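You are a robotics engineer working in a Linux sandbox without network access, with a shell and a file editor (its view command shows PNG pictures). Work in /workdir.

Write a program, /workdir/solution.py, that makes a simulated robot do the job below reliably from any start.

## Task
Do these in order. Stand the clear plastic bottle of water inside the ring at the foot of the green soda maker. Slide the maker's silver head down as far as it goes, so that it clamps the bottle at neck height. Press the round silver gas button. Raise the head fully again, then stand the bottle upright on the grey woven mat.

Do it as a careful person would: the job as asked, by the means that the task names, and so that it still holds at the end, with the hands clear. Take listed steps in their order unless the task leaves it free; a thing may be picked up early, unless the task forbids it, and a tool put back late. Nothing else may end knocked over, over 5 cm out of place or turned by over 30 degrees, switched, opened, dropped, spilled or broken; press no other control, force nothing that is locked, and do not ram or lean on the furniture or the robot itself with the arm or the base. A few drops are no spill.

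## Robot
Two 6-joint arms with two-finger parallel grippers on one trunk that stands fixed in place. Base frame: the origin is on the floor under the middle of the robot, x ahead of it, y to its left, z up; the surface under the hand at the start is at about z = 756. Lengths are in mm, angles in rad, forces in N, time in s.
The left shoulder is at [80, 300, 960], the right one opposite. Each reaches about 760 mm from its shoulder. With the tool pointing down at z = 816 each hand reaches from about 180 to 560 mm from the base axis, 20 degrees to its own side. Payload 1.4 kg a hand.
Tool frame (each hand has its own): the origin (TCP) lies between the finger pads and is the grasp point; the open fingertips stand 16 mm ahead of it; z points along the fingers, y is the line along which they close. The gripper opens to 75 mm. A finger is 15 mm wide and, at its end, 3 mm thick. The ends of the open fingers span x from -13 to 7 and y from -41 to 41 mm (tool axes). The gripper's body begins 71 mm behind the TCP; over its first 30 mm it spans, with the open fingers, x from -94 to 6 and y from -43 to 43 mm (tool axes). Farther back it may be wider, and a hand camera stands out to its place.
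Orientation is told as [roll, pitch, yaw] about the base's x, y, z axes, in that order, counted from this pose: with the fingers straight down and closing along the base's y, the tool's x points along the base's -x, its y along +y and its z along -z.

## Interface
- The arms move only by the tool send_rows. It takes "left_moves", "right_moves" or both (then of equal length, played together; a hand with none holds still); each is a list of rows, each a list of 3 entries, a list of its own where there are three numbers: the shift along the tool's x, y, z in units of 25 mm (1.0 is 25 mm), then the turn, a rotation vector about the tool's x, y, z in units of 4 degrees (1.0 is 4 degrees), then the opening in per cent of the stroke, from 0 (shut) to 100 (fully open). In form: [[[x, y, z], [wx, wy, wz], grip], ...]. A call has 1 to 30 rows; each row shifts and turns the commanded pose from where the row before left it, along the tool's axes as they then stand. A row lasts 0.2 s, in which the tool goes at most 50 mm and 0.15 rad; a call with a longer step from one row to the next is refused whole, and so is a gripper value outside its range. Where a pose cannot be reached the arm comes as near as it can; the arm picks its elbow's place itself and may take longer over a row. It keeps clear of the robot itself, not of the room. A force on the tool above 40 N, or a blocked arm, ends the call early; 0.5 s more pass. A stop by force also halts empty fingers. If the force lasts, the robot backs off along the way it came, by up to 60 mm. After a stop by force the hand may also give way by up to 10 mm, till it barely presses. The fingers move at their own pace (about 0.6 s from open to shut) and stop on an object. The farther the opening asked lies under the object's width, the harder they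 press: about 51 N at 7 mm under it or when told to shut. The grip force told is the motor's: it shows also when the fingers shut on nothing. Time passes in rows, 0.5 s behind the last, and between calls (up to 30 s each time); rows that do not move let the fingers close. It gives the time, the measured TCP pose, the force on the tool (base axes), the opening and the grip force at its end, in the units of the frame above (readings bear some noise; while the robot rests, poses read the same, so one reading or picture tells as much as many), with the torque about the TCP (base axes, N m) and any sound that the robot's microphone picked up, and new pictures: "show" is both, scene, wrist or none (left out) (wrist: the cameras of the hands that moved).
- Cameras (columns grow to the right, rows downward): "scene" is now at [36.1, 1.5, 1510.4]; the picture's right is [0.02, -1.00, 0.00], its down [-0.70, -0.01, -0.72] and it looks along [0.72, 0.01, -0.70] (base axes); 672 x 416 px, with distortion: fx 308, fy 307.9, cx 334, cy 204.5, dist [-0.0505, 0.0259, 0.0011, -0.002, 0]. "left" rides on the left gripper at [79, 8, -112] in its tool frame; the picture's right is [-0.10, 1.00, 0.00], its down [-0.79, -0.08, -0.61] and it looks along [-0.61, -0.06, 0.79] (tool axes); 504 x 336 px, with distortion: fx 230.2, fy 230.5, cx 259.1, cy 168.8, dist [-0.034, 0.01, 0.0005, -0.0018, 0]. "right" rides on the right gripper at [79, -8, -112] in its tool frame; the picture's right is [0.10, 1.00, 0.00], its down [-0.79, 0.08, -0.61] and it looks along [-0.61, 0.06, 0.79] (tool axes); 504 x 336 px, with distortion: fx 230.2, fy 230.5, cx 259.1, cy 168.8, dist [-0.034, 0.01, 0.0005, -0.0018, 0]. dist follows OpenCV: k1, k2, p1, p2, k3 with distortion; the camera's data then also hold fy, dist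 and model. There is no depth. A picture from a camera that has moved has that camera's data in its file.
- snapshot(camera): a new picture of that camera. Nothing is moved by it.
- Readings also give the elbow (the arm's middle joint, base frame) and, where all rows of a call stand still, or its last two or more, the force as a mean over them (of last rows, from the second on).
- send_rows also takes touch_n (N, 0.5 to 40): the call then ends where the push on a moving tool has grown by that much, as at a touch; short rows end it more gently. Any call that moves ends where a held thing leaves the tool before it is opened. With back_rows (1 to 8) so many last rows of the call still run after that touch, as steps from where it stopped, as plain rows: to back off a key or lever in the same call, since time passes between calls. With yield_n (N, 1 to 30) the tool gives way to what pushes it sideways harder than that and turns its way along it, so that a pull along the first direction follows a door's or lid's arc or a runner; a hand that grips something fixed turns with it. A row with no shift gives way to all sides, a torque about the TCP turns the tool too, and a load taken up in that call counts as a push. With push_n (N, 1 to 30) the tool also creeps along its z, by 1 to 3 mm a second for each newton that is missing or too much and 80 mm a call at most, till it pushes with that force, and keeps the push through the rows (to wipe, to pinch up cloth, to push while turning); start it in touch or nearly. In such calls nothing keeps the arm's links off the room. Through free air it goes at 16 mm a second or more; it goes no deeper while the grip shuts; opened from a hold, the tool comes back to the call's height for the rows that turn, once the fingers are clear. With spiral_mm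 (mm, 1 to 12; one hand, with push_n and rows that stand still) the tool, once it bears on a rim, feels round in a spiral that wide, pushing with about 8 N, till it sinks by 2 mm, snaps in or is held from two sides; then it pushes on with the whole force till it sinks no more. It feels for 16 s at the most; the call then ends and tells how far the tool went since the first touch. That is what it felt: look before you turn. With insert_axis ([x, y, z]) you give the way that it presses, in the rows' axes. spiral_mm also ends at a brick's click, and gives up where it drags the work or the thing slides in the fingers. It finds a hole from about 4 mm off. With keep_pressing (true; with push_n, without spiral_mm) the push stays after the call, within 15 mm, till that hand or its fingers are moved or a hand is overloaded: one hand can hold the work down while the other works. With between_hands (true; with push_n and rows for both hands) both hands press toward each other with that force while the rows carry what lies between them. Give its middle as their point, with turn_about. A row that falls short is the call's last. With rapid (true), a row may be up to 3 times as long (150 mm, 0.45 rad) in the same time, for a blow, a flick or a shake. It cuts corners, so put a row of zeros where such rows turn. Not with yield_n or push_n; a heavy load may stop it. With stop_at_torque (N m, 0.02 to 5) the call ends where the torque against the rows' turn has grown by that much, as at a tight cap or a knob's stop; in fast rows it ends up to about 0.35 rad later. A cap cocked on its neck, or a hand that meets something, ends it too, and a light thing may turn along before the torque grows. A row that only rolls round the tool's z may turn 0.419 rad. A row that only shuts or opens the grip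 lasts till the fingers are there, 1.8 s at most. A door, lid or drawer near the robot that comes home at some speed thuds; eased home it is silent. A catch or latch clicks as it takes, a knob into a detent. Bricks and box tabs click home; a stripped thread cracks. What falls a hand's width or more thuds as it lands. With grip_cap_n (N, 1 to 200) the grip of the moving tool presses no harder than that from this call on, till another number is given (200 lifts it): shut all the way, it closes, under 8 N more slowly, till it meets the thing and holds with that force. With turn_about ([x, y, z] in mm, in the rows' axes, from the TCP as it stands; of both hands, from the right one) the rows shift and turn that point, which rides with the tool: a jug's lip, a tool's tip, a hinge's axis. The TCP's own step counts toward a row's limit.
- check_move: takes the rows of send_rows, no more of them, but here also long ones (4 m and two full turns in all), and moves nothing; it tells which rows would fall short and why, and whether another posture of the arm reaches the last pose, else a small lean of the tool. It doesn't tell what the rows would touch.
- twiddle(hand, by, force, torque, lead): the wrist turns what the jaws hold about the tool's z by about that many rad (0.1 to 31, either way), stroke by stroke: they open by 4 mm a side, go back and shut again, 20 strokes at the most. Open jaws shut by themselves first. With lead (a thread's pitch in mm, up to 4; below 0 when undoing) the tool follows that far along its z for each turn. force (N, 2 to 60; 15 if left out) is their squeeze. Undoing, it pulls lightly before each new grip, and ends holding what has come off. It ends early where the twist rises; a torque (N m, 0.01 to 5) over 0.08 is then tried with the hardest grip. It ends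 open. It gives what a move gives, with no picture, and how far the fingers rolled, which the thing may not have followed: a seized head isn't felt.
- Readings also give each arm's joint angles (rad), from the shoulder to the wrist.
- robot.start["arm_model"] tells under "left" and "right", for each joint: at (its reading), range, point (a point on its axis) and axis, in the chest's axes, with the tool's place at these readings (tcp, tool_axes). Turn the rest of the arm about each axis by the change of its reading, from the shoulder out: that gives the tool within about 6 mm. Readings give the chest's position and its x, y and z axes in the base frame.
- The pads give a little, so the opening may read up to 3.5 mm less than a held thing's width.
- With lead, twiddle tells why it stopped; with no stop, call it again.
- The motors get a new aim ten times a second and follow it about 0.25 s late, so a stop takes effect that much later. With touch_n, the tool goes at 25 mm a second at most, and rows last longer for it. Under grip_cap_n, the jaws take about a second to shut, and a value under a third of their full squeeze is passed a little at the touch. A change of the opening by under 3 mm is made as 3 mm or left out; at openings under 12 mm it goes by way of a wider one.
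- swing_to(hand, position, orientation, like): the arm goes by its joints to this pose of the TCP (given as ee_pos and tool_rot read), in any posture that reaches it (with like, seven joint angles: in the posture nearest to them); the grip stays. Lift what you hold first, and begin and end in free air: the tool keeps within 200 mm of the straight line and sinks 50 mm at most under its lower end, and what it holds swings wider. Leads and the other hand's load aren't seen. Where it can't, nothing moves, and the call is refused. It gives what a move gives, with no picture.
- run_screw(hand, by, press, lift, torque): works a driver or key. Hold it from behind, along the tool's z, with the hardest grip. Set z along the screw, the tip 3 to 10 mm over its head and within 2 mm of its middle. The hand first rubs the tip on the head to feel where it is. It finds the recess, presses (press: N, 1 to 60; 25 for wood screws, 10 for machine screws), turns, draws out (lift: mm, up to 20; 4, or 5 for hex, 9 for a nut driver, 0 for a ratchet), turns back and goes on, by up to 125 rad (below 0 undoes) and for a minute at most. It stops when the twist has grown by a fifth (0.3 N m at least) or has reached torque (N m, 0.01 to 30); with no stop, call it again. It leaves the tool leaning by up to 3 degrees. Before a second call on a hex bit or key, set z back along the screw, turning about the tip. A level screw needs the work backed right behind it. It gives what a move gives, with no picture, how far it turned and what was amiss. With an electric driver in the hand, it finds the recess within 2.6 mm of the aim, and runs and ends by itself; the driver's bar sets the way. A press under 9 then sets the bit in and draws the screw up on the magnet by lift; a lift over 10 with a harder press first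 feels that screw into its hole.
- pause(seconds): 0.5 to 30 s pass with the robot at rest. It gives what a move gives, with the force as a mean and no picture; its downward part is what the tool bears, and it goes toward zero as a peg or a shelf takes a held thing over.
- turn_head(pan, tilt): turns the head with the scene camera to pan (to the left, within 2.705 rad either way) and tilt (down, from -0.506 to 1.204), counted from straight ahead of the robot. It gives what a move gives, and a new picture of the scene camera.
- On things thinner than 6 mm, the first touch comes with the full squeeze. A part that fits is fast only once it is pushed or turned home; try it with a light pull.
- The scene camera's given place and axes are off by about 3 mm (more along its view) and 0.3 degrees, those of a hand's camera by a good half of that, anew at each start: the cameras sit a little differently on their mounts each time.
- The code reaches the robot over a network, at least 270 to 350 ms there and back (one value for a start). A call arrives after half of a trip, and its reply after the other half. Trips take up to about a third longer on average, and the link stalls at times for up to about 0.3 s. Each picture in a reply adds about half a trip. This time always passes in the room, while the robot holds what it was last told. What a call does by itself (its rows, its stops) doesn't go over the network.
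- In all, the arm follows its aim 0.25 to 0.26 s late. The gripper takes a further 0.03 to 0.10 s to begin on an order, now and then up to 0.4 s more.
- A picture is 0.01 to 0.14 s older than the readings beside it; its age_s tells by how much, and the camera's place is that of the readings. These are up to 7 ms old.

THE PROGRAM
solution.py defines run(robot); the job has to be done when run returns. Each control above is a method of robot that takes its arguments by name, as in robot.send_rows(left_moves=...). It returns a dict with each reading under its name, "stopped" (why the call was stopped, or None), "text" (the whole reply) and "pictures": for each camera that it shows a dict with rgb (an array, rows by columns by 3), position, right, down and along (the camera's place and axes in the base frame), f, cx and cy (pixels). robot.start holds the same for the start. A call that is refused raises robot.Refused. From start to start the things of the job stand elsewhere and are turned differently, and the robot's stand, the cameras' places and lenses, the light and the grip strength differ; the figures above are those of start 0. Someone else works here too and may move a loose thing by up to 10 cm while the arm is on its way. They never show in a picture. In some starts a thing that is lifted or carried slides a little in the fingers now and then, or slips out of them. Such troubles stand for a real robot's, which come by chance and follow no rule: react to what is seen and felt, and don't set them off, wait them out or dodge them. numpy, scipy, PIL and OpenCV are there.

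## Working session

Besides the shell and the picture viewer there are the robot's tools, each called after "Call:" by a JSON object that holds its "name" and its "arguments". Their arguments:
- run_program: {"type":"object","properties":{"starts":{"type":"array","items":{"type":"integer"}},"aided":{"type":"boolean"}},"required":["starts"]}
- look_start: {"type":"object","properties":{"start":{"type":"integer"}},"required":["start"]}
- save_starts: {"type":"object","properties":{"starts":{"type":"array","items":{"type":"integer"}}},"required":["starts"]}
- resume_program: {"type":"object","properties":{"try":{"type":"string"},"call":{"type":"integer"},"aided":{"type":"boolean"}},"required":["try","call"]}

Start 0 reads:
time_s: 0.0
left_ee_pos: [397.6, 297.5, 885.4]
left_tool_rot: [-0.007, -0.004, -0.009]
left_ft_force: [0.9, -0.2, 1.1]
left_torque: [-0.02, 0.0, -0.01]
left_width: 75.0
left_grasp_force: 0.0
left_joint angles: [0.005, 0.466, 0.0, 1.627, 1.045, 1.564, -0.003]
left_elbow: [198.9, 298.9, 1196.0]
right_ee_pos: [306.7, -302.3, 884.5]
right_tool_rot: [-0.005, -0.005, 0.0]
right_ft_force: [-0.8, 0.1, 0.2]
right_torque: [-0.02, 0.0, 0.01]
right_width: 75.0
right_grasp_force: 0.0
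right_joint angles: [-0.005, 0.138, 0.0, 2.065, 0.934, 1.576, -0.005]
right_elbow: [116.0, -300.0, 1221.2]
chest position: [0.2, 0.1, 960.1]
chest axes: [[1.0, 0.0, 0.0], [0.0, 1.0, 0.0], [0.0, 0.0, 1.0]]
head pan, tilt: [0.017, 0.77]
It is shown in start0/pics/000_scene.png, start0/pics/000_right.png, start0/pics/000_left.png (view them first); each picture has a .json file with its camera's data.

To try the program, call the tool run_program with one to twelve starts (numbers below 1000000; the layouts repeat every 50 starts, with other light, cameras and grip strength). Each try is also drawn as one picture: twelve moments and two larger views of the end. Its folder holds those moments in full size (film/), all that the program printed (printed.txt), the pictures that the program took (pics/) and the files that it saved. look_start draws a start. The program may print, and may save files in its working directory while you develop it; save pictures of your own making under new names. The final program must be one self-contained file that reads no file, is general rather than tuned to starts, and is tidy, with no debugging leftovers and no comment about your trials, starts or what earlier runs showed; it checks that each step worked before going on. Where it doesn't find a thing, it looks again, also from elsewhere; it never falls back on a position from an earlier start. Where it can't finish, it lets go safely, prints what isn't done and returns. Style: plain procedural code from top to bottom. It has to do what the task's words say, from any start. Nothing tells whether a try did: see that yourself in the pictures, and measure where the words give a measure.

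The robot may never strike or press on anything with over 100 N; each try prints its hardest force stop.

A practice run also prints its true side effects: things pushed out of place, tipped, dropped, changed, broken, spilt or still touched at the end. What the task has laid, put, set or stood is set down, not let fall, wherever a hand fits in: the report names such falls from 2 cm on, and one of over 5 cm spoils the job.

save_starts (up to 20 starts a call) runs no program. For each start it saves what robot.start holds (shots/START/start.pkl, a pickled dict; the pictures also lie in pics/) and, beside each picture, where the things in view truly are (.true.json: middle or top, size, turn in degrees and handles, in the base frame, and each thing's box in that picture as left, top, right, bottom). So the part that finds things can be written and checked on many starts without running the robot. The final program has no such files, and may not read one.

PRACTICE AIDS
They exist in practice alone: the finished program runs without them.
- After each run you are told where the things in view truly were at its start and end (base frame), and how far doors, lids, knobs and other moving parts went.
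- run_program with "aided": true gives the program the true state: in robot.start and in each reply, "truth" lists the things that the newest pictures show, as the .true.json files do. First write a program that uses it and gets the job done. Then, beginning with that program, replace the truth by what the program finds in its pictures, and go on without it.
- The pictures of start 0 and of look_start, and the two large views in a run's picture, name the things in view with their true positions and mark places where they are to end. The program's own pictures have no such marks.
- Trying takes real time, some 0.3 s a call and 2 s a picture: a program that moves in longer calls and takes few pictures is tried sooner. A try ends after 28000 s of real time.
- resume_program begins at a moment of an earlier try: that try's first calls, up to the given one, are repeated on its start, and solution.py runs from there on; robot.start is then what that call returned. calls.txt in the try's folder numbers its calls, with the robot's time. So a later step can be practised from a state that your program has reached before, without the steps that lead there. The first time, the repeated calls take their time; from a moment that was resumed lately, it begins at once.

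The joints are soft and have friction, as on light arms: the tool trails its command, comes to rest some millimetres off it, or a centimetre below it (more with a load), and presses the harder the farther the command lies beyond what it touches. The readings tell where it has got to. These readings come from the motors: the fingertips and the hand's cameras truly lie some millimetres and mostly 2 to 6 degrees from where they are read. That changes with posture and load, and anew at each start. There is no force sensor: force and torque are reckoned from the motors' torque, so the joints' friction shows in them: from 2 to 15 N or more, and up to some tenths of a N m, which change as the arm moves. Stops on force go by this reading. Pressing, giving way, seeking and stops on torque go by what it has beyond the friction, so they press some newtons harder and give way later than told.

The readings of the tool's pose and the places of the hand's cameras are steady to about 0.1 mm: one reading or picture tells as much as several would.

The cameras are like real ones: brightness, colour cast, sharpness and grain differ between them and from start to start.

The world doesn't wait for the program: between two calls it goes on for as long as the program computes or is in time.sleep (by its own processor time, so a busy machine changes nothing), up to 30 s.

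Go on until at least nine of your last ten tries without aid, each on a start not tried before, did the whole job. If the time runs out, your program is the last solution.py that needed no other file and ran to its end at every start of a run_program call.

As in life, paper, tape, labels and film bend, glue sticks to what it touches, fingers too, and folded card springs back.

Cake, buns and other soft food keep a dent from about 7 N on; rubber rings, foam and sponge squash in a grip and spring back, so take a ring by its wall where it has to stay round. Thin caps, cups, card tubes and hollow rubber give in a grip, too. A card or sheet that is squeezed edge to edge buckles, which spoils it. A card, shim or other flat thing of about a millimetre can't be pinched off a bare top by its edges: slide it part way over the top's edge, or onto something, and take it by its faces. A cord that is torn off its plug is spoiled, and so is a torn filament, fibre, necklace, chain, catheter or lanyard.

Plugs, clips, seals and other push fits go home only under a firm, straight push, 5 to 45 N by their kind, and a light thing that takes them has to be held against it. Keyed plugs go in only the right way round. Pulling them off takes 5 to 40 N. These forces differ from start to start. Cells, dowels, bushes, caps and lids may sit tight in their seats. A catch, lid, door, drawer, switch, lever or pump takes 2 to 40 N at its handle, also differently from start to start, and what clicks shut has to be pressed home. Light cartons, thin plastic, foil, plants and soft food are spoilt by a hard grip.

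```bash
cd /workdir; ls -laR . | head -50; cat start0/pics/*.json; nproc; free -g; python3 -c "import cv2, scipy, numpy; print(cv2.__version__, scipy.__version__, numpy.__version__)"; pip list 2>/dev/null
```

```text
.:
total 16
drwxr-xr-x  4 agent agent 4096 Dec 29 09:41 .
drwxr-xr-x 22 root  root  4096 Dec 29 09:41 ..
drwxr-xr-x  2 agent agent 4096 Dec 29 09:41 pics
drwxr-xr-x  3 agent agent 4096 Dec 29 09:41 start0

./pics:
total 8
drwxr-xr-x 2 agent agent 4096 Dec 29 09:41 .
drwxr-xr-x 4 agent agent 4096 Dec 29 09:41 ..

./start0:
total 12
drwxr-xr-x 3 agent agent 4096 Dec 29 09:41 .
drwxr-xr-x 4 agent agent 4096 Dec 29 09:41 ..
drwxr-xr-x 2 agent agent 4096 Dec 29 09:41 pics

./start0/pics:
total 948
drwxr-xr-x 2 agent agent   4096 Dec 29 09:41 .
drwxr-xr-x 3 agent agent   4096 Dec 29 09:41 ..
-rw-r--r-- 1 agent agent    271 Jan  1  1970 000_left.json
-rw-r--r-- 1 agent agent 257109 Jan  1  1970 000_left.png
-rw-r--r-- 1 agent agent    273 Jan  1  1970 000_right.json
-rw-r--r-- 1 agent agent 261044 Jan  1  1970 000_right.png
-rw-r--r-- 1 agent agent    269 Jan  1  1970 000_scene.json
-rw-r--r-- 1 agent agent 427503 Jan  1  1970 000_scene.png
{"position": [318.0, 306.9, 996.9], "right": [0.106, 0.9943, -0.0057], "down": [0.7831, -0.0799, 0.6167], "along": [0.6128, -0.0698, -0.7871], "f": 230.2, "cx": 259.1, "cy": 168.8, "fy": 230.5, "dist": [-0.034, 0.01, 0.0005, -0.0018, 0], "model": "radial", "age_s": 0.03}{"position": [226.9, -309.8, 996.1], "right": [-0.0974, 0.9953, -0.0046], "down": [0.7828, 0.0794, 0.6172], "along": [0.6146, 0.0565, -0.7868], "f": 230.2, "cx": 259.1, "cy": 168.8, "fy": 230.5, "dist": [-0.034, 0.01, 0.0005, -0.0018, 0], "model": "radial", "age_s": 0.043}{"position": [36.1, 1.5, 1510.4], "right": [0.0181, -0.9998, 0.0], "down": [-0.6955, -0.0126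, -0.7184], "along": [0.7183, 0.013, -0.6956], "f": 308.0, "cx": 334.0, "cy": 204.5, "fy": 307.9, "dist": [-0.0505, 0.0259, 0.0011, -0.002, 0], "model": "radial", "age_s": 0.03}2
               total        used        free      shared  buff/cache   available
Mem:               3           0           3           0           0           3
Swap:              0           0           0
4.12.0 1.16.1 2.3.5
```

View /workdir/start0/pics/000_scene.png

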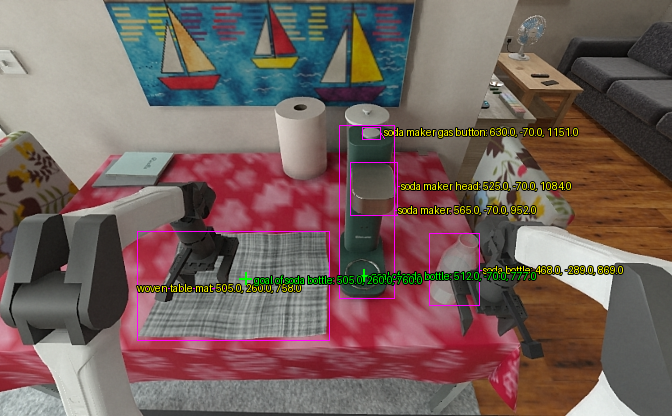

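View /workdir/start0/pics/000_right.png

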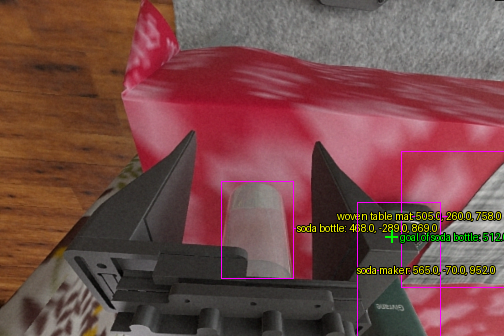

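View /workdir/start0/pics/000_left.png

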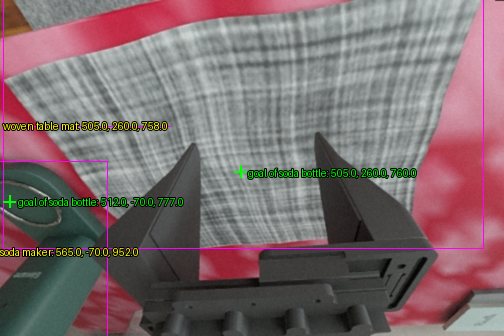

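Call:
{"name": "save_starts", "arguments": {"starts": [0,1,2,3,4,5,6,7,8,9,10,11,12,13,14,15,16,17,18,19]}}

```text
shots/0: start.pkl, pics/000_scene.true.json, pics/000_right.true.json, pics/000_left.true.json
shots/1: start.pkl, pics/000_scene.true.json, pics/000_right.true.json, pics/000_left.true.json
shots/2: start.pkl, pics/000_scene.true.json, pics/000_right.true.json, pics/000_left.true.json
shots/3: start.pkl, pics/000_scene.true.json, pics/000_right.true.json, pics/000_left.true.json
shots/4: start.pkl, pics/000_scene.true.json, pics/000_right.true.json, pics/000_left.true.json
shots/5: start.pkl, pics/000_scene.true.json, pics/000_right.true.json, pics/000_left.true.json
shots/6: start.pkl, pics/000_scene.true.json, pics/000_right.true.json, pics/000_left.true.json
shots/7: start.pkl, pics/000_scene.true.json, pics/000_right.true.json, pics/000_left.true.json
shots/8: start.pkl, pics/000_scene.true.json, pics/000_right.true.json, pics/000_left.true.json
shots/9: start.pkl, pics/000_scene.true.json, pics/000_right.true.json, pics/000_left.true.json
shots/10: start.pkl, pics/000_scene.true.json, pics/000_right.true.json, pics/000_left.true.json
shots/11: start.pkl, pics/000_scene.true.json, pics/000_right.true.json, pics/000_left.true.json
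shots/12: start.pkl, pics/000_scene.true.json, pics/000_right.true.json, pics/000_left.true.json
shots/13: start.pkl, pics/000_scene.true.json, pics/000_right.true.json, pics/000_left.true.json
shots/14: start.pkl, pics/000_scene.true.json, pics/000_right.true.json, pics/000_left.true.json
shots/15: start.pkl, pics/000_scene.true.json, pics/000_right.true.json, pics/000_left.true.json
shots/16: start.pkl, pics/000_scene.true.json, pics/000_right.true.json, pics/000_left.true.json
shots/17: start.pkl, pics/000_scene.true.json, pics/000_right.true.json, pics/000_left.true.json
shots/18: start.pkl, pics/000_scene.true.json, pics/000_right.true.json, pics/000_left.true.json
shots/19: start.pkl, pics/000_scene.true.json, pics/000_right.true.json, pics/000_left.true.json
```

Call:
{"name": "look_start", "arguments": {"start": 1}}

```text
time_s: 0.0
left_ee_pos: [397.2, 300.9, 885.8]
left_tool_rot: [0.007, -0.002, -0.007]
left_ft_force: [-0.4, 0.0, 0.1]
left_torque: [0.0, 0.0, -0.05]
left_width: 74.9
left_grasp_force: 0.0
left_joint angles: [0.002, 0.464, 0.0, 1.627, 1.047, 1.578, -0.005]
left_elbow: [198.1, 300.1, 1196.1]
right_ee_pos: [307.9, -298.0, 885.1]
right_tool_rot: [0.007, -0.011, 0.007]
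right_ft_force: [-0.8, -0.5, 0.2]
right_torque: [-0.03, -0.01, 0.01]
right_width: 74.9
right_grasp_force: 0.1
right_joint angles: [0.003, 0.136, 0.0, 2.063, 0.93, 1.564, -0.003]
right_elbow: [116.0, -299.9, 1222.2]
chest position: [0.1, -0.1, 960.0]
chest axes: [[1.0, 0.0, 0.0], [0.0, 1.0, 0.0], [0.0, 0.0, 1.0]]
head pan, tilt: [0.183, 0.932]
pictures: runs/002_start1/pics/000_scene.png, runs/002_start1/pics/000_right.png, runs/002_start1/pics/000_left.png
```

```bash
cd /workdir; ls shots/0 shots/0/pics; cat shots/0/pics/000_scene.true.json; echo; cat shots/1/pics/000_scene.true.json; python3 -c "
import pickle
d=pickle.load(open('shots/0/start.pkl','rb'))
for k,v in d.items():
    if k=='pictures':
        for c,p in v.items(): print(c,{a:(b if a!='rgb' else b.shape) for a,b in p.items()})
    else: print(k,':',v)
"
```

```text
shots/0:
pics
start.pkl

shots/0/pics:
000_left.json
000_left.png
000_left.true.json
000_right.json
000_right.png
000_right.true.json
000_scene.json
000_scene.png
000_scene.true.json
{"time_s": 0.0, "things": [{"name": "soda bottle", "centre": [468.0, -289.0, 869.0], "size": [80.0, 79.0, 225.0], "yaw": 89.0, "tilt": 0, "foot_top_z": [757.0, 982.0], "box": [429, 233, 479, 305]}, {"name": "soda maker bottle seat", "top": [512.0, -70.0, 777.0], "size": [80.0, 80.0], "yaw": -90.0}, {"name": "soda maker head", "centre": [525.0, -70.0, 1084.0], "handles": [[485.0, -70.0, 1084.0]], "moves": "slides", "axis": [0.0, 0.0, -1.0], "now": 0.8, "shut_open": [0.0, 58.0], "box": [350, 162, 397, 215]}, {"name": "soda maker gas button", "centre": [630.0, -70.0, 1151.0], "handles": [[630.0, -70.0, 1154.0]], "moves": "slides", "axis": [0.0, 0.0, -1.0], "now": -0.0, "shut_open": [0.0, 3.0], "box": [362, 127, 380, 139]}, {"name": "woven table mat", "centre": [505.0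, 260.0, 758.0], "corners": [[351.0, 27.0, 758.0], [682.0, 41.0, 759.0], [665.0, 502.0, 758.0], [334.0, 488.0, 760.0]], "top_z": 761.0, "own_corners": [[665.0, 502.0, 758.0], [334.0, 488.0, 760.0], [351.0, 27.0, 758.0], [682.0, 41.0, 759.0]], "lies_open": 1.0, "box": [137, 231, 329, 340]}, {"name": "soda maker", "centre": [565.0, -70.0, 952.0], "size": [130.0, 230.0, 390.0], "yaw": -90.0, "tilt": 0, "foot_top_z": [757.0, 1147.0], "box": [339, 125, 394, 298]}]}
{"time_s": 0.0, "things": [{"name": "soda bottle", "centre": [464.0, -247.0, 869.0], "size": [80.0, 79.0, 225.0], "yaw": -9.0, "tilt": 0, "foot_top_z": [757.0, 982.0], "box": [452, 195, 515, 273]}, {"name": "soda maker bottle seat", "top": [512.0, -120.0, 777.0], "size": [80.0, 80.0], "yaw": -90.0}, {"name": "soda maker head", "centre": [525.0, -120.0, 1084.0], "handles": [[485.0, -120.0, 1084.0]], "moves": "slides", "axis": [0.0, 0.0, -1.0], "now": 0.8, "shut_open": [0.0, 58.0], "box": [425, 104, 482, 168]}, {"name": "soda maker gas button", "centre": [630.0, -120.0, 1151.0], "handles": [[630.0, -120.0, 1154.0]], "moves": "slides", "axis": [0.0, 0.0, -1.0], "now": -0.0, "shut_open": [0.0, 3.0], "box": [449, 64, 471, 79]}, {"name": "woven table mat", "centre": [505.0, 210.0, 758.0], "corners": [[351.0, -23.0, 758.0], [682.0, -9.0, 759.0], [665.0, 452.0, 758.0], [334.0, 438.0, 760.0]], "top_z": 761.0, "own_corners": [[665.0, 452.0, 758.0], [334.0, 438.0, 760.0], [351.0, -23.0, 758.0], [682.0, -9.0, 759.0]], "lies_open": 1.0, "box": [184, 165, 381, 287]}, {"name": "soda maker", "centre": [565.0, -120.0, 952.0], "size": [130.0, 230.0, 390.0], "yaw": -90.0, "tilt": 0, "foot_top_z": [757.0, 1147.0], "box": [390, 60, 487, 257]}]}stopped : None
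text : time_s: 0.0
left_ee_pos: [397.6, 297.5, 885.4]
left_tool_rot: [-0.007, -0.004, -0.009]
left_ft_force: [0.9, -0.2, 1.1]
left_torque: [-0.02, 0.0, -0.01]
left_width: 75.0
left_grasp_force: 0.0
left_joint angles: [0.005, 0.466, 0.0, 1.627, 1.045, 1.564, -0.003]
left_elbow: [198.9, 298.9, 1196.0]
right_ee_pos: [306.7, -302.3, 884.5]
right_tool_rot: [-0.005, -0.005, 0.0]
right_ft_force: [-0.8, 0.1, 0.2]
right_torque: [-0.02, 0.0, 0.01]
right_width: 75.0
right_grasp_force: 0.0
right_joint angles: [-0.005, 0.138, 0.0, 2.065, 0.934, 1.576, -0.005]
right_elbow: [116.0, -300.0, 1221.2]
chest position: [0.2, 0.1, 960.1]
chest axes: [[1.0, 0.0, 0.0], [0.0, 1.0, 0.0], [0.0, 0.0, 1.0]]
head pan, tilt: [0.017, 0.77]
time_s : 0.0
left_ee_pos : [397.6, 297.5, 885.4]
left_tool_rot : [-0.007, -0.004, -0.009]
left_ft_force : [0.9, -0.2, 1.1]
left_torque : [-0.02, 0.0, -0.01]
left_width : 75.0
left_grasp_force : 0.0
left_joint angles : [0.005, 0.466, 0.0, 1.627, 1.045, 1.564, -0.003]
left_elbow : [198.9, 298.9, 1196.0]
right_ee_pos : [306.7, -302.3, 884.5]
right_tool_rot : [-0.005, -0.005, 0.0]
right_ft_force : [-0.8, 0.1, 0.2]
right_torque : [-0.02, 0.0, 0.01]
right_width : 75.0
right_grasp_force : 0.0
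right_joint angles : [-0.005, 0.138, 0.0, 2.065, 0.934, 1.576, -0.005]
right_elbow : [116.0, -300.0, 1221.2]
chest position : [0.2, 0.1, 960.1]
chest axes : [[1.0, 0.0, 0.0], [0.0, 1.0, 0.0], [0.0, 0.0, 1.0]]
head pan, tilt : [0.017, 0.77]
scene {'position': array([3.6100e+01, 1.5000e+00, 1.5104e+03]), 'right': array([ 0.0181, -0.9998,  0.    ]), 'down': array([-0.6955, -0.0126, -0.7184]), 'along': array([ 0.7183,  0.013 , -0.6956]), 'f': 308.0, 'cx': 334.0, 'cy': 204.5, 'fy': 307.9, 'dist': array([-0.0505,  0.0259,  0.0011, -0.002 ,  0.    ]), 'model': 'radial', 'age_s': 0.03, 'rgb': (416, 672, 3)}
right {'position': array([ 226.9, -309.8,  996.1]), 'right': array([-0.0974,  0.9953, -0.0046]), 'down': array([0.7828, 0.0794, 0.6172]), 'along': array([ 0.6146,  0.0565, -0.7868]), 'f': 230.2, 'cx': 259.1, 'cy': 168.8, 'fy': 230.5, 'dist': array([-0.034 ,  0.01  ,  0.0005, -0.0018,  0.    ]), 'model': 'radial', 'age_s': 0.043, 'rgb': (336, 504, 3)}
left {'position': array([318. , 306.9, 996.9]), 'right': array([ 0.106 ,  0.9943, -0.0057]), 'down': array([ 0.7831, -0.0799,  0.6167]), 'along': array([ 0.6128, -0.0698, -0.7871]), 'f': 230.2, 'cx': 259.1, 'cy': 168.8, 'fy': 230.5, 'dist': array([-0.034 ,  0.01  ,  0.0005, -0.0018,  0.    ]), 'model': 'radial', 'age_s': 0.03, 'rgb': (336, 504, 3)}
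arm_model : {'left': {'at': [0.00471, 0.46565, 0.0, 1.62665, 1.0458, 1.56382, -0.00384], 'range': [[-2.58309, 3.01942], [-1.53589, 2.05949], [0.0, 0.0], [0.03491, 3.05433], [-1.53589, 1.53589], [0.03491, 3.10669], [-2.05949, 2.05949]], 'point': [[60.0, 300.0, -40.9], [80.0, 299.9, 0.0], [80.0, 299.9, 0.0], [198.5, 299.3, 235.9], [440.9, 298.2, 165.9], [480.6, 298.0, 92.0], [441.3, 298.0, 56.6]], 'axis': [[0.0, 0.0, -1.0], [0.0047, 1.0, 0.0], [0.0, 0.0, 0.0], [0.0047, 1.0, 0.0], [0.0047, 1.0, 0.0], [1.0, -0.0047, 0.0036], [-0.0036, 0.007, 1.0]], 'slides': [False, False, False, False, False, False, False], 'tcp': [397.7, 297.4, -74.6], 'tool_axes': [[-1.0, 0.0086, -0.0036], [0.0086, 0.9999, -0.0069], [0.0036, -0.007, -1.0]]}, 'right': {'at': [-0.00489, 0.13858, 0.0, 2.0649, 0.93288, 1.57568, -0.00471], 'range': [[-2.58309, 3.01942], [-1.53589, 2.05949], [0.0, 0.0], [0.03491, 3.05433], [-1.53589, 1.53589], [0.03491, 3.10669], [-2.05949, 2.05949]], 'point': [[60.0, -300.0, -40.9], [80.0, -300.1, 0.0], [80.0, -300.1, 0.0], [116.5, -300.3, 261.5], [349.5, -301.4, 165.0], [389.4, -301.6, 91.2], [350.1, -301.6, 55.7]], 'axis': [[0.0, 0.0, 1.0], [0.005, 1.0, 0.0], [0.0, 0.0, 0.0], [0.005, 1.0, 0.0], [0.005, 1.0, 0.0], [-1.0, 0.005, -0.0051], [0.005, -0.0049, -1.0]], 'slides': [False, False, False, False, False, False, False], 'tcp': [306.7, -302.2, -75.6], 'tool_axes': [[-1.0, 0.0003, -0.005], [0.0003, 1.0, -0.0049], [0.005, -0.0049, -1.0]]}}
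```

Call:
{"name": "save_starts", "arguments": {"starts": [20,21,22,23,24,25,26,27,28,29]}}

```text
shots/20: start.pkl, pics/000_scene.true.json, pics/000_right.true.json, pics/000_left.true.json
shots/21: start.pkl, pics/000_scene.true.json, pics/000_right.true.json, pics/000_left.true.json
shots/22: start.pkl, pics/000_scene.true.json, pics/000_right.true.json, pics/000_left.true.json
shots/23: start.pkl, pics/000_scene.true.json, pics/000_right.true.json, pics/000_left.true.json
shots/24: start.pkl, pics/000_scene.true.json, pics/000_right.true.json, pics/000_left.true.json
shots/25: start.pkl, pics/000_scene.true.json, pics/000_right.true.json, pics/000_left.true.json
shots/26: start.pkl, pics/000_scene.true.json, pics/000_right.true.json, pics/000_left.true.json
shots/27: start.pkl, pics/000_scene.true.json, pics/000_right.true.json, pics/000_left.true.json
shots/28: start.pkl, pics/000_scene.true.json, pics/000_right.true.json, pics/000_left.true.json
shots/29: start.pkl, pics/000_scene.true.json, pics/000_right.true.json, pics/000_left.true.json
```

```bash
cd /workdir; mkdir -p dev v; cat > dev/tab.py <<'E'
import json,pickle,numpy as np
for s in range(30):
    T={}
    for c in ['scene','left','right']:
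        for t in json.load(open(f'shots/{s}/pics/000_{c}.true.json'))['things']: T.setdefault(t['name'],t)
    d=pickle.load(open(f'shots/{s}/start.pkl','rb'))
    g=lambda n,k: T.get(n,{}).get(k)
    print(s,'bot',g('soda bottle','centre'),g('soda bottle','size'),'mk',g('soda maker','centre'),g('soda maker','yaw'),'seat',g('soda maker bottle seat','top'),'head',g('soda maker head','centre'),g('soda maker head','shut_open'),'btn',g('soda maker gas button','centre'),'mat',g('woven table mat','centre'),d['head pan, tilt'], d['left_ee_pos'],d['right_ee_pos'])
E
python3 dev/tab.py
python3 -c "
import pickle,numpy as np,cv2
for k in range(0,30,6):
    ims=[pickle.load(open(f'shots/{s}/start.pkl','rb'))['pictures']['scene']['rgb'] for s in range(k,k+6)]
    im=np.vstack([np.hstack(ims[i:i+2]) for i in (0,2,4)])
    cv2.imwrite(f'v/m{k}.png',im[...,::-1])
"
```

```text
0 bot [468.0, -289.0, 869.0] [80.0, 79.0, 225.0] mk [565.0, -70.0, 952.0] -90.0 seat [512.0, -70.0, 777.0] head [525.0, -70.0, 1084.0] [0.0, 58.0] btn [630.0, -70.0, 1151.0] mat [505.0, 260.0, 758.0] [0.017, 0.77] [397.6, 297.5, 885.4] [306.7, -302.3, 884.5]
1 bot [464.0, -247.0, 869.0] [80.0, 79.0, 225.0] mk [565.0, -120.0, 952.0] -90.0 seat [512.0, -120.0, 777.0] head [525.0, -120.0, 1084.0] [0.0, 58.0] btn [630.0, -120.0, 1151.0] mat [505.0, 210.0, 758.0] [0.183, 0.932] [397.2, 300.9, 885.8] [307.9, -298.0, 885.1]
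2 bot [386.0, -144.0, 869.0] [80.0, 79.0, 225.0] mk [565.0, -70.0, 952.0] -90.0 seat [512.0, -70.0, 777.0] head [525.0, -70.0, 1084.0] [0.0, 58.0] btn [630.0, -70.0, 1151.0] mat [505.0, 260.0, 758.0] [0.319, 0.843] [397.6, 302.3, 884.7] [393.9, -299.2, 884.1]
3 bot [501.0, -236.0, 869.0] [80.0, 79.0, 225.0] mk [615.0, -20.0, 952.0] -90.0 seat [562.0, -20.0, 777.0] head [575.0, -20.0, 1084.0] [0.0, 58.0] btn [680.0, -20.0, 1151.0] mat [555.0, 310.0, 758.0] [0.204, 0.801] [396.5, 297.4, 885.3] [307.6, -298.5, 884.5]
4 bot [451.0, -257.0, 869.0] [80.0, 79.0, 225.0] mk [565.0, -120.0, 952.0] -90.0 seat [512.0, -120.0, 777.0] head [525.0, -120.0, 1084.0] [0.0, 58.0] btn [630.0, -120.0, 1151.0] mat [505.0, 210.0, 758.0] [0.108, 0.871] [398.1, 301.8, 885.2] [302.9, -298.1, 884.4]
5 bot [376.0, -157.0, 869.0] [80.0, 79.0, 225.0] mk [565.0, -70.0, 952.0] -90.0 seat [512.0, -70.0, 777.0] head [525.0, -70.0, 1084.0] [0.0, 58.0] btn [630.0, -70.0, 1151.0] mat [505.0, 260.0, 758.0] [0.473, 0.949] [398.1, 300.5, 885.4] [393.5, -302.9, 884.1]
6 bot [418.0, -278.0, 869.0] [80.0, 79.0, 225.0] mk [565.0, -70.0, 952.0] -90.0 seat [512.0, -70.0, 777.0] head [525.0, -70.0, 1084.0] [0.0, 58.0] btn [630.0, -70.0, 1151.0] mat [505.0, 260.0, 758.0] [0.106, 0.864] [398.4, 302.3, 888.2] [496.8, -300.9, 887.3]
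7 bot [475.0, -296.0, 869.0] [80.0, 79.0, 225.0] mk [565.0, -70.0, 952.0] -90.0 seat [512.0, -70.0, 777.0] head [525.0, -70.0, 1084.0] [0.0, 58.0] btn [630.0, -70.0, 1151.0] mat [505.0, 260.0, 758.0] [0.002, 0.876] [396.9, 299.2, 885.7] [306.9, -299.0, 884.5]
8 bot [384.0, -243.0, 869.0] [80.0, 79.0, 225.0] mk [565.0, -20.0, 952.0] -90.0 seat [512.0, -20.0, 777.0] head [525.0, -20.0, 1084.0] [0.0, 58.0] btn [630.0, -20.0, 1151.0] mat [505.0, 310.0, 758.0] [0.253, 0.845] [398.8, 303.7, 884.5] [497.1, -300.7, 877.3]
9 bot [450.0, -309.0, 869.0] [80.0, 79.0, 225.0] mk None None seat [562.0, -70.0, 777.0] head [575.0, -70.0, 1084.0] [0.0, 58.0] btn [680.0, -70.0, 1151.0] mat [555.0, 260.0, 758.0] [0.176, 0.759] [394.2, 297.6, 887.5] [305.3, -554.6, 887.6]
10 bot [465.0, -213.0, 869.0] [80.0, 79.0, 225.0] mk [565.0, -20.0, 952.0] -90.0 seat [512.0, -20.0, 777.0] head [525.0, -20.0, 1084.0] [0.0, 58.0] btn [630.0, -20.0, 1151.0] mat [505.0, 310.0, 758.0] [0.047, 0.757] [398.1, 303.4, 885.2] [302.8, -301.8, 884.3]
11 bot [528.0, -300.0, 869.0] [80.0, 79.0, 225.0] mk None None seat [562.0, -120.0, 777.0] head [575.0, -120.0, 1084.0] [0.0, 58.0] btn [680.0, -120.0, 1151.0] mat [555.0, 210.0, 758.0] [0.052, 0.726] [399.0, 301.1, 886.1] [291.1, -574.9, 886.7]
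12 bot [488.0, -217.0, 869.0] [80.0, 79.0, 225.0] mk [615.0, -70.0, 952.0] -90.0 seat [562.0, -70.0, 777.0] head [575.0, -70.0, 1084.0] [0.0, 58.0] btn [680.0, -70.0, 1151.0] mat [555.0, 260.0, 758.0] [0.108, 0.84] [396.4, 297.5, 885.6] [306.8, -298.1, 884.4]
13 bot [402.0, -261.0, 869.0] [80.0, 79.0, 225.0] mk [565.0, -70.0, 952.0] -90.0 seat [512.0, -70.0, 777.0] head [525.0, -70.0, 1084.0] [0.0, 58.0] btn [630.0, -70.0, 1151.0] mat [505.0, 260.0, 758.0] [0.195, 0.848] [397.8, 302.7, 884.4] [497.2, -303.0, 875.0]
14 bot [386.0, -156.0, 869.0] [80.0, 79.0, 225.0] mk [565.0, -20.0, 952.0] -90.0 seat [512.0, -20.0, 777.0] head [525.0, -20.0, 1084.0] [0.0, 58.0] btn [630.0, -20.0, 1151.0] mat [505.0, 310.0, 758.0] [0.108, 0.78] [396.3, 302.6, 886.4] [398.5, -301.4, 884.6]
15 bot [429.0, -175.0, 869.0] [80.0, 79.0, 225.0] mk [615.0, -70.0, 952.0] -90.0 seat [562.0, -70.0, 777.0] head [575.0, -70.0, 1084.0] [0.0, 58.0] btn [680.0, -70.0, 1151.0] mat [555.0, 260.0, 758.0] [0.298, 0.826] [393.1, 302.4, 887.8] [395.2, -299.5, 884.4]
16 bot [422.0, -209.0, 869.0] [80.0, 79.0, 225.0] mk [615.0, -70.0, 952.0] -90.0 seat [562.0, -70.0, 777.0] head [575.0, -70.0, 1084.0] [0.0, 58.0] btn [680.0, -70.0, 1151.0] mat [555.0, 260.0, 758.0] [0.253, 0.78] [396.7, 300.5, 884.3] [305.8, -299.4, 884.3]
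17 bot [448.0, 69.0, 869.0] [80.0, 79.0, 225.0] mk [449.0, 350.0, 952.0] -45.0 seat [412.0, 313.0, 777.0] head [421.0, 322.0, 1084.0] [0.0, 58.0] btn [495.0, 396.0, 1151.0] mat [174.0, 541.0, 758.0] [0.838, 0.885] [484.9, 196.5, 885.6] [398.6, -298.2, 884.4]
18 bot [491.0, -302.0, 869.0] [80.0, 79.0, 225.0] mk [615.0, -70.0, 952.0] -90.0 seat [562.0, -70.0, 777.0] head [575.0, -70.0, 1084.0] [0.0, 58.0] btn [680.0, -70.0, 1151.0] mat [555.0, 260.0, 758.0] [0.098, 0.869] [395.0, 302.4, 886.1] [304.9, -299.3, 884.1]
19 bot [446.0, -343.0, 869.0] [80.0, 79.0, 225.0] mk None None seat [512.0, -120.0, 777.0] head [525.0, -120.0, 1084.0] [0.0, 58.0] btn [630.0, -120.0, 1151.0] mat [505.0, 210.0, 758.0] [-0.204, 0.935] [397.3, 302.8, 885.1] [279.4, -578.5, 886.5]
20 bot [461.0, -269.0, 869.0] [80.0, 79.0, 225.0] mk [565.0, -70.0, 952.0] -90.0 seat [512.0, -70.0, 777.0] head [525.0, -70.0, 1084.0] [0.0, 58.0] btn [630.0, -70.0, 1151.0] mat [505.0, 260.0, 758.0] [0.23, 0.864] [396.2, 300.5, 885.3] [306.6, -298.6, 884.7]
21 bot [386.0, -286.0, 869.0] [80.0, 79.0, 225.0] mk [565.0, -70.0, 952.0] -90.0 seat [512.0, -70.0, 777.0] head [525.0, -70.0, 1084.0] [0.0, 58.0] btn [630.0, -70.0, 1151.0] mat [505.0, 260.0, 758.0] [0.113, 0.873] [397.9, 303.9, 884.6] [499.2, -303.5, 878.0]
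22 bot [436.0, -323.0, 869.0] [80.0, 79.0, 225.0] mk [565.0, -70.0, 952.0] -90.0 seat [512.0, -70.0, 777.0] head [525.0, -70.0, 1084.0] [0.0, 58.0] btn [630.0, -70.0, 1151.0] mat [505.0, 260.0, 758.0] [0.087, 0.78] [396.4, 299.8, 886.9] [303.3, -558.0, 886.1]
23 bot [490.0, -291.0, 869.0] [80.0, 79.0, 225.0] mk [615.0, -70.0, 952.0] -90.0 seat [562.0, -70.0, 777.0] head [575.0, -70.0, 1084.0] [0.0, 58.0] btn [680.0, -70.0, 1151.0] mat [555.0, 260.0, 758.0] [-0.072, 0.819] [399.4, 297.7, 885.4] [306.8, -297.7, 884.4]
24 bot [403.0, -242.0, 869.0] [80.0, 79.0, 225.0] mk [565.0, -70.0, 952.0] -90.0 seat [512.0, -70.0, 777.0] head [525.0, -70.0, 1084.0] [0.0, 58.0] btn [630.0, -70.0, 1151.0] mat [505.0, 260.0, 758.0] [0.185, 0.805] [397.7, 298.0, 884.6] [495.9, -302.8, 874.4]
25 bot [439.0, -270.0, 869.0] [80.0, 79.0, 225.0] mk [565.0, -70.0, 952.0] -90.0 seat [512.0, -70.0, 777.0] head [525.0, -70.0, 1084.0] [0.0, 58.0] btn [630.0, -70.0, 1151.0] mat [505.0, 260.0, 758.0] [0.099, 0.948] [398.4, 302.2, 885.0] [306.1, -299.9, 884.3]
26 bot [387.0, -162.0, 869.0] [80.0, 79.0, 225.0] mk [565.0, -70.0, 952.0] -90.0 seat [512.0, -70.0, 777.0] head [525.0, -70.0, 1084.0] [0.0, 58.0] btn [630.0, -70.0, 1151.0] mat [505.0, 260.0, 758.0] [0.354, 0.913] [397.5, 300.9, 885.4] [396.3, -303.0, 884.5]
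27 bot [513.0, -226.0, 869.0] [80.0, 79.0, 225.0] mk [615.0, -70.0, 952.0] -90.0 seat [562.0, -70.0, 777.0] head [575.0, -70.0, 1084.0] [0.0, 58.0] btn [680.0, -70.0, 1151.0] mat [555.0, 260.0, 758.0] [0.321, 0.834] [398.9, 297.1, 885.1] [306.3, -301.3, 884.2]
28 bot [456.0, -270.0, 869.0] [80.0, 79.0, 225.0] mk [565.0, -20.0, 952.0] -90.0 seat [512.0, -20.0, 777.0] head [525.0, -20.0, 1084.0] [0.0, 58.0] btn [630.0, -20.0, 1151.0] mat [505.0, 310.0, 758.0] [-0.038, 0.873] [397.1, 302.9, 885.0] [306.9, -299.9, 884.2]
29 bot [431.0, -144.0, 869.0] [80.0, 79.0, 225.0] mk [615.0, -120.0, 952.0] -90.0 seat [562.0, -120.0, 777.0] head [575.0, -120.0, 1084.0] [0.0, 58.0] btn [680.0, -120.0, 1151.0] mat [555.0, 210.0, 758.0] [-0.119, 0.84] [397.6, 299.9, 884.5] [398.5, -299.5, 887.0]
```

View /workdir/v/m0.png

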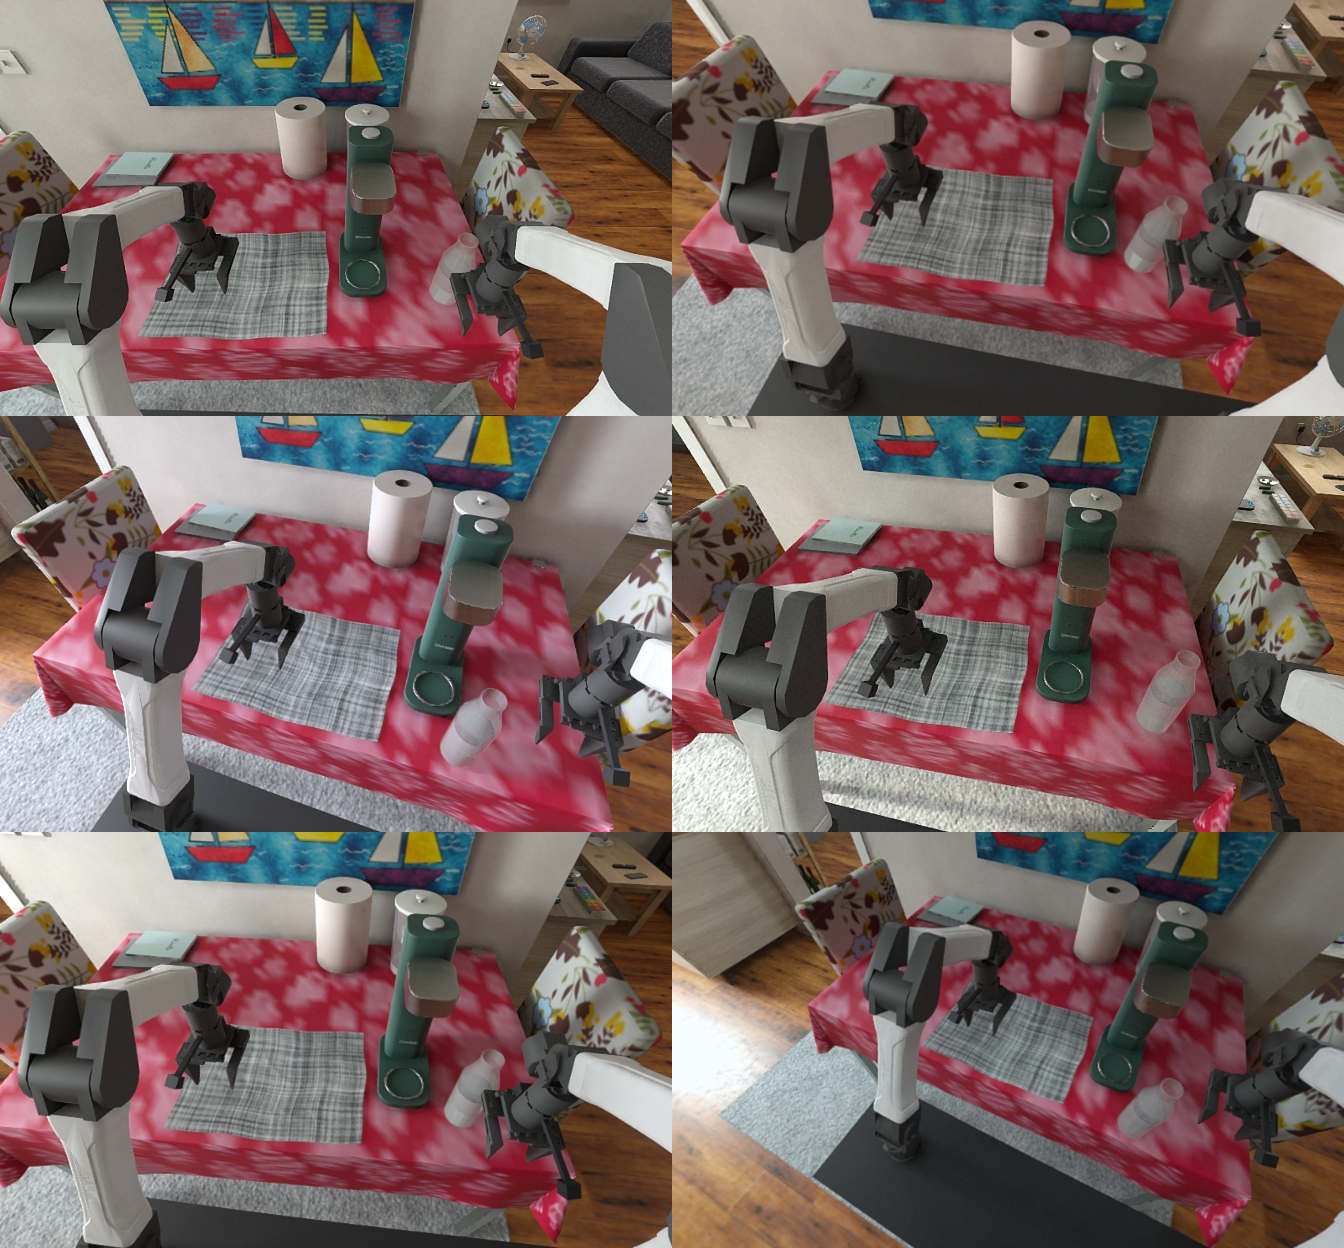

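```bash
cd /workdir; python3 -c "
import pickle,numpy as np,cv2
def P(s,c='scene'): return pickle.load(open(f'shots/{s}/start.pkl','rb'))['pictures'][c]['rgb'][...,::-1]
a=cv2.resize(P(2)[50:370,380:560],None,fx=4,fy=4,interpolation=cv2.INTER_CUBIC)
b=cv2.resize(P(3)[50:370,350:530],None,fx=4,fy=4,interpolation=cv2.INTER_CUBIC)
cv2.imwrite('v/a.png',np.hstack([a,b]))
cv2.imwrite('v/b.png',np.vstack([np.hstack([P(17),P(19)]),np.hstack([P(8),P(9)]),np.hstack([P(11),P(29)])]))
"
```

```text
(no output)
```

View /workdir/v/a.png

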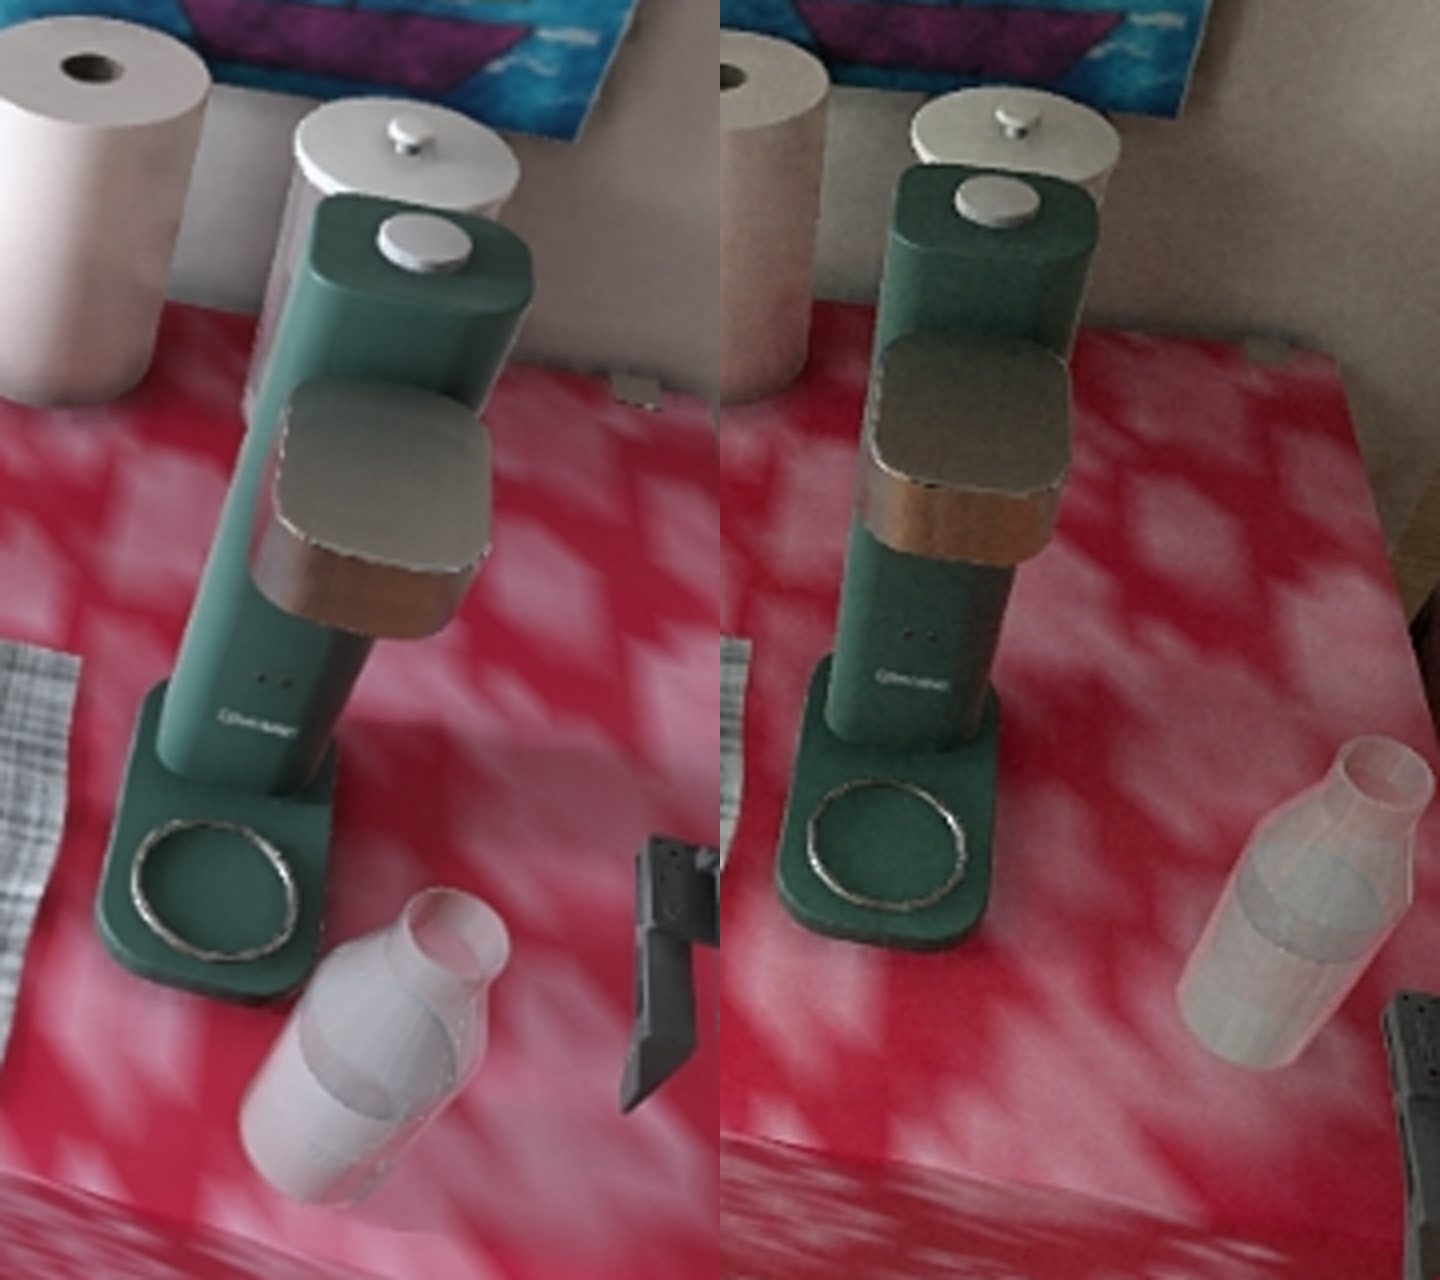

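View /workdir/v/b.png

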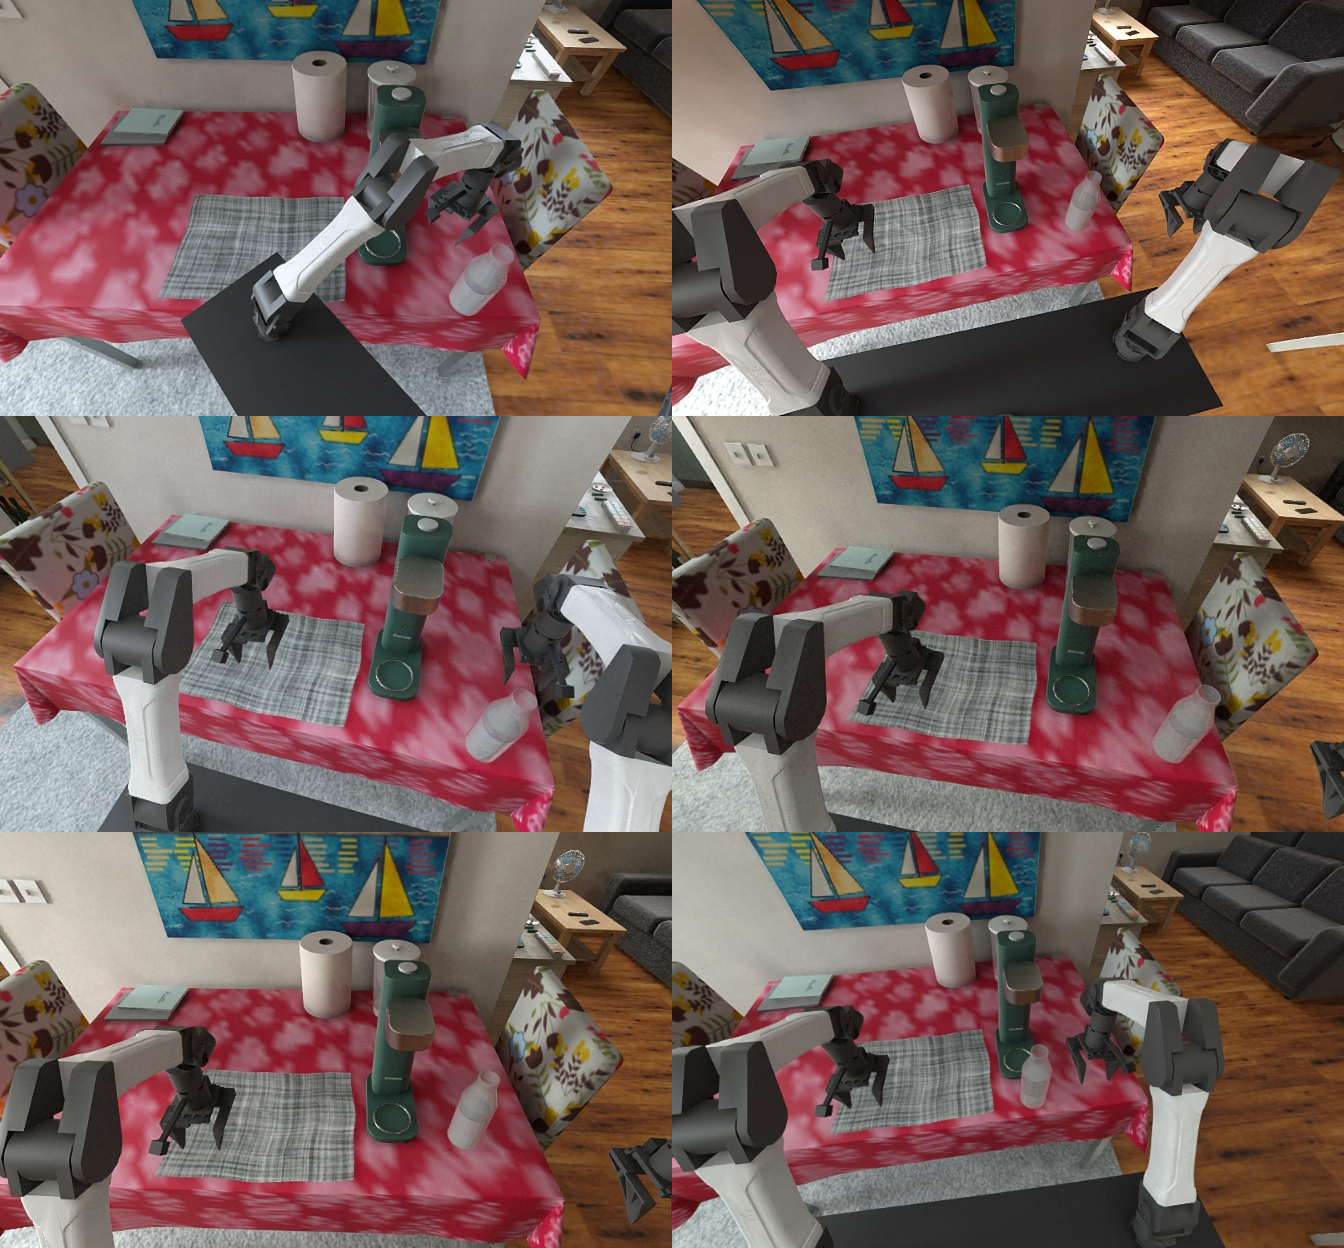

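Call:
{"name": "save_starts", "arguments": {"starts": [30,31,32,33,34,35,36,37,38,39,40,41,42,43,44,45,46,47,48,49]}}

```text
shots/30: start.pkl, pics/000_scene.true.json, pics/000_right.true.json, pics/000_left.true.json
shots/31: start.pkl, pics/000_scene.true.json, pics/000_right.true.json, pics/000_left.true.json
shots/32: start.pkl, pics/000_scene.true.json, pics/000_right.true.json, pics/000_left.true.json
shots/33: start.pkl, pics/000_scene.true.json, pics/000_right.true.json, pics/000_left.true.json
shots/34: start.pkl, pics/000_scene.true.json, pics/000_right.true.json, pics/000_left.true.json
shots/35: start.pkl, pics/000_scene.true.json, pics/000_right.true.json, pics/000_left.true.json
shots/36: start.pkl, pics/000_scene.true.json, pics/000_right.true.json, pics/000_left.true.json
shots/37: start.pkl, pics/000_scene.true.json, pics/000_right.true.json, pics/000_left.true.json
shots/38: start.pkl, pics/000_scene.true.json, pics/000_right.true.json, pics/000_left.true.json
shots/39: start.pkl, pics/000_scene.true.json, pics/000_right.true.json, pics/000_left.true.json
shots/40: start.pkl, pics/000_scene.true.json, pics/000_right.true.json, pics/000_left.true.json
shots/41: start.pkl, pics/000_scene.true.json, pics/000_right.true.json, pics/000_left.true.json
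shots/42: start.pkl, pics/000_scene.true.json, pics/000_right.true.json, pics/000_left.true.json
shots/43: start.pkl, pics/000_scene.true.json, pics/000_right.true.json, pics/000_left.true.json
shots/44: start.pkl, pics/000_scene.true.json, pics/000_right.true.json, pics/000_left.true.json
shots/45: start.pkl, pics/000_scene.true.json, pics/000_right.true.json, pics/000_left.true.json
shots/46: start.pkl, pics/000_scene.true.json, pics/000_right.true.json, pics/000_left.true.json
shots/47: start.pkl, pics/000_scene.true.json, pics/000_right.true.json, pics/000_left.true.json
shots/48: start.pkl, pics/000_scene.true.json, pics/000_right.true.json, pics/000_left.true.json
shots/49: start.pkl, pics/000_scene.true.json, pics/000_right.true.json, pics/000_left.true.json
```

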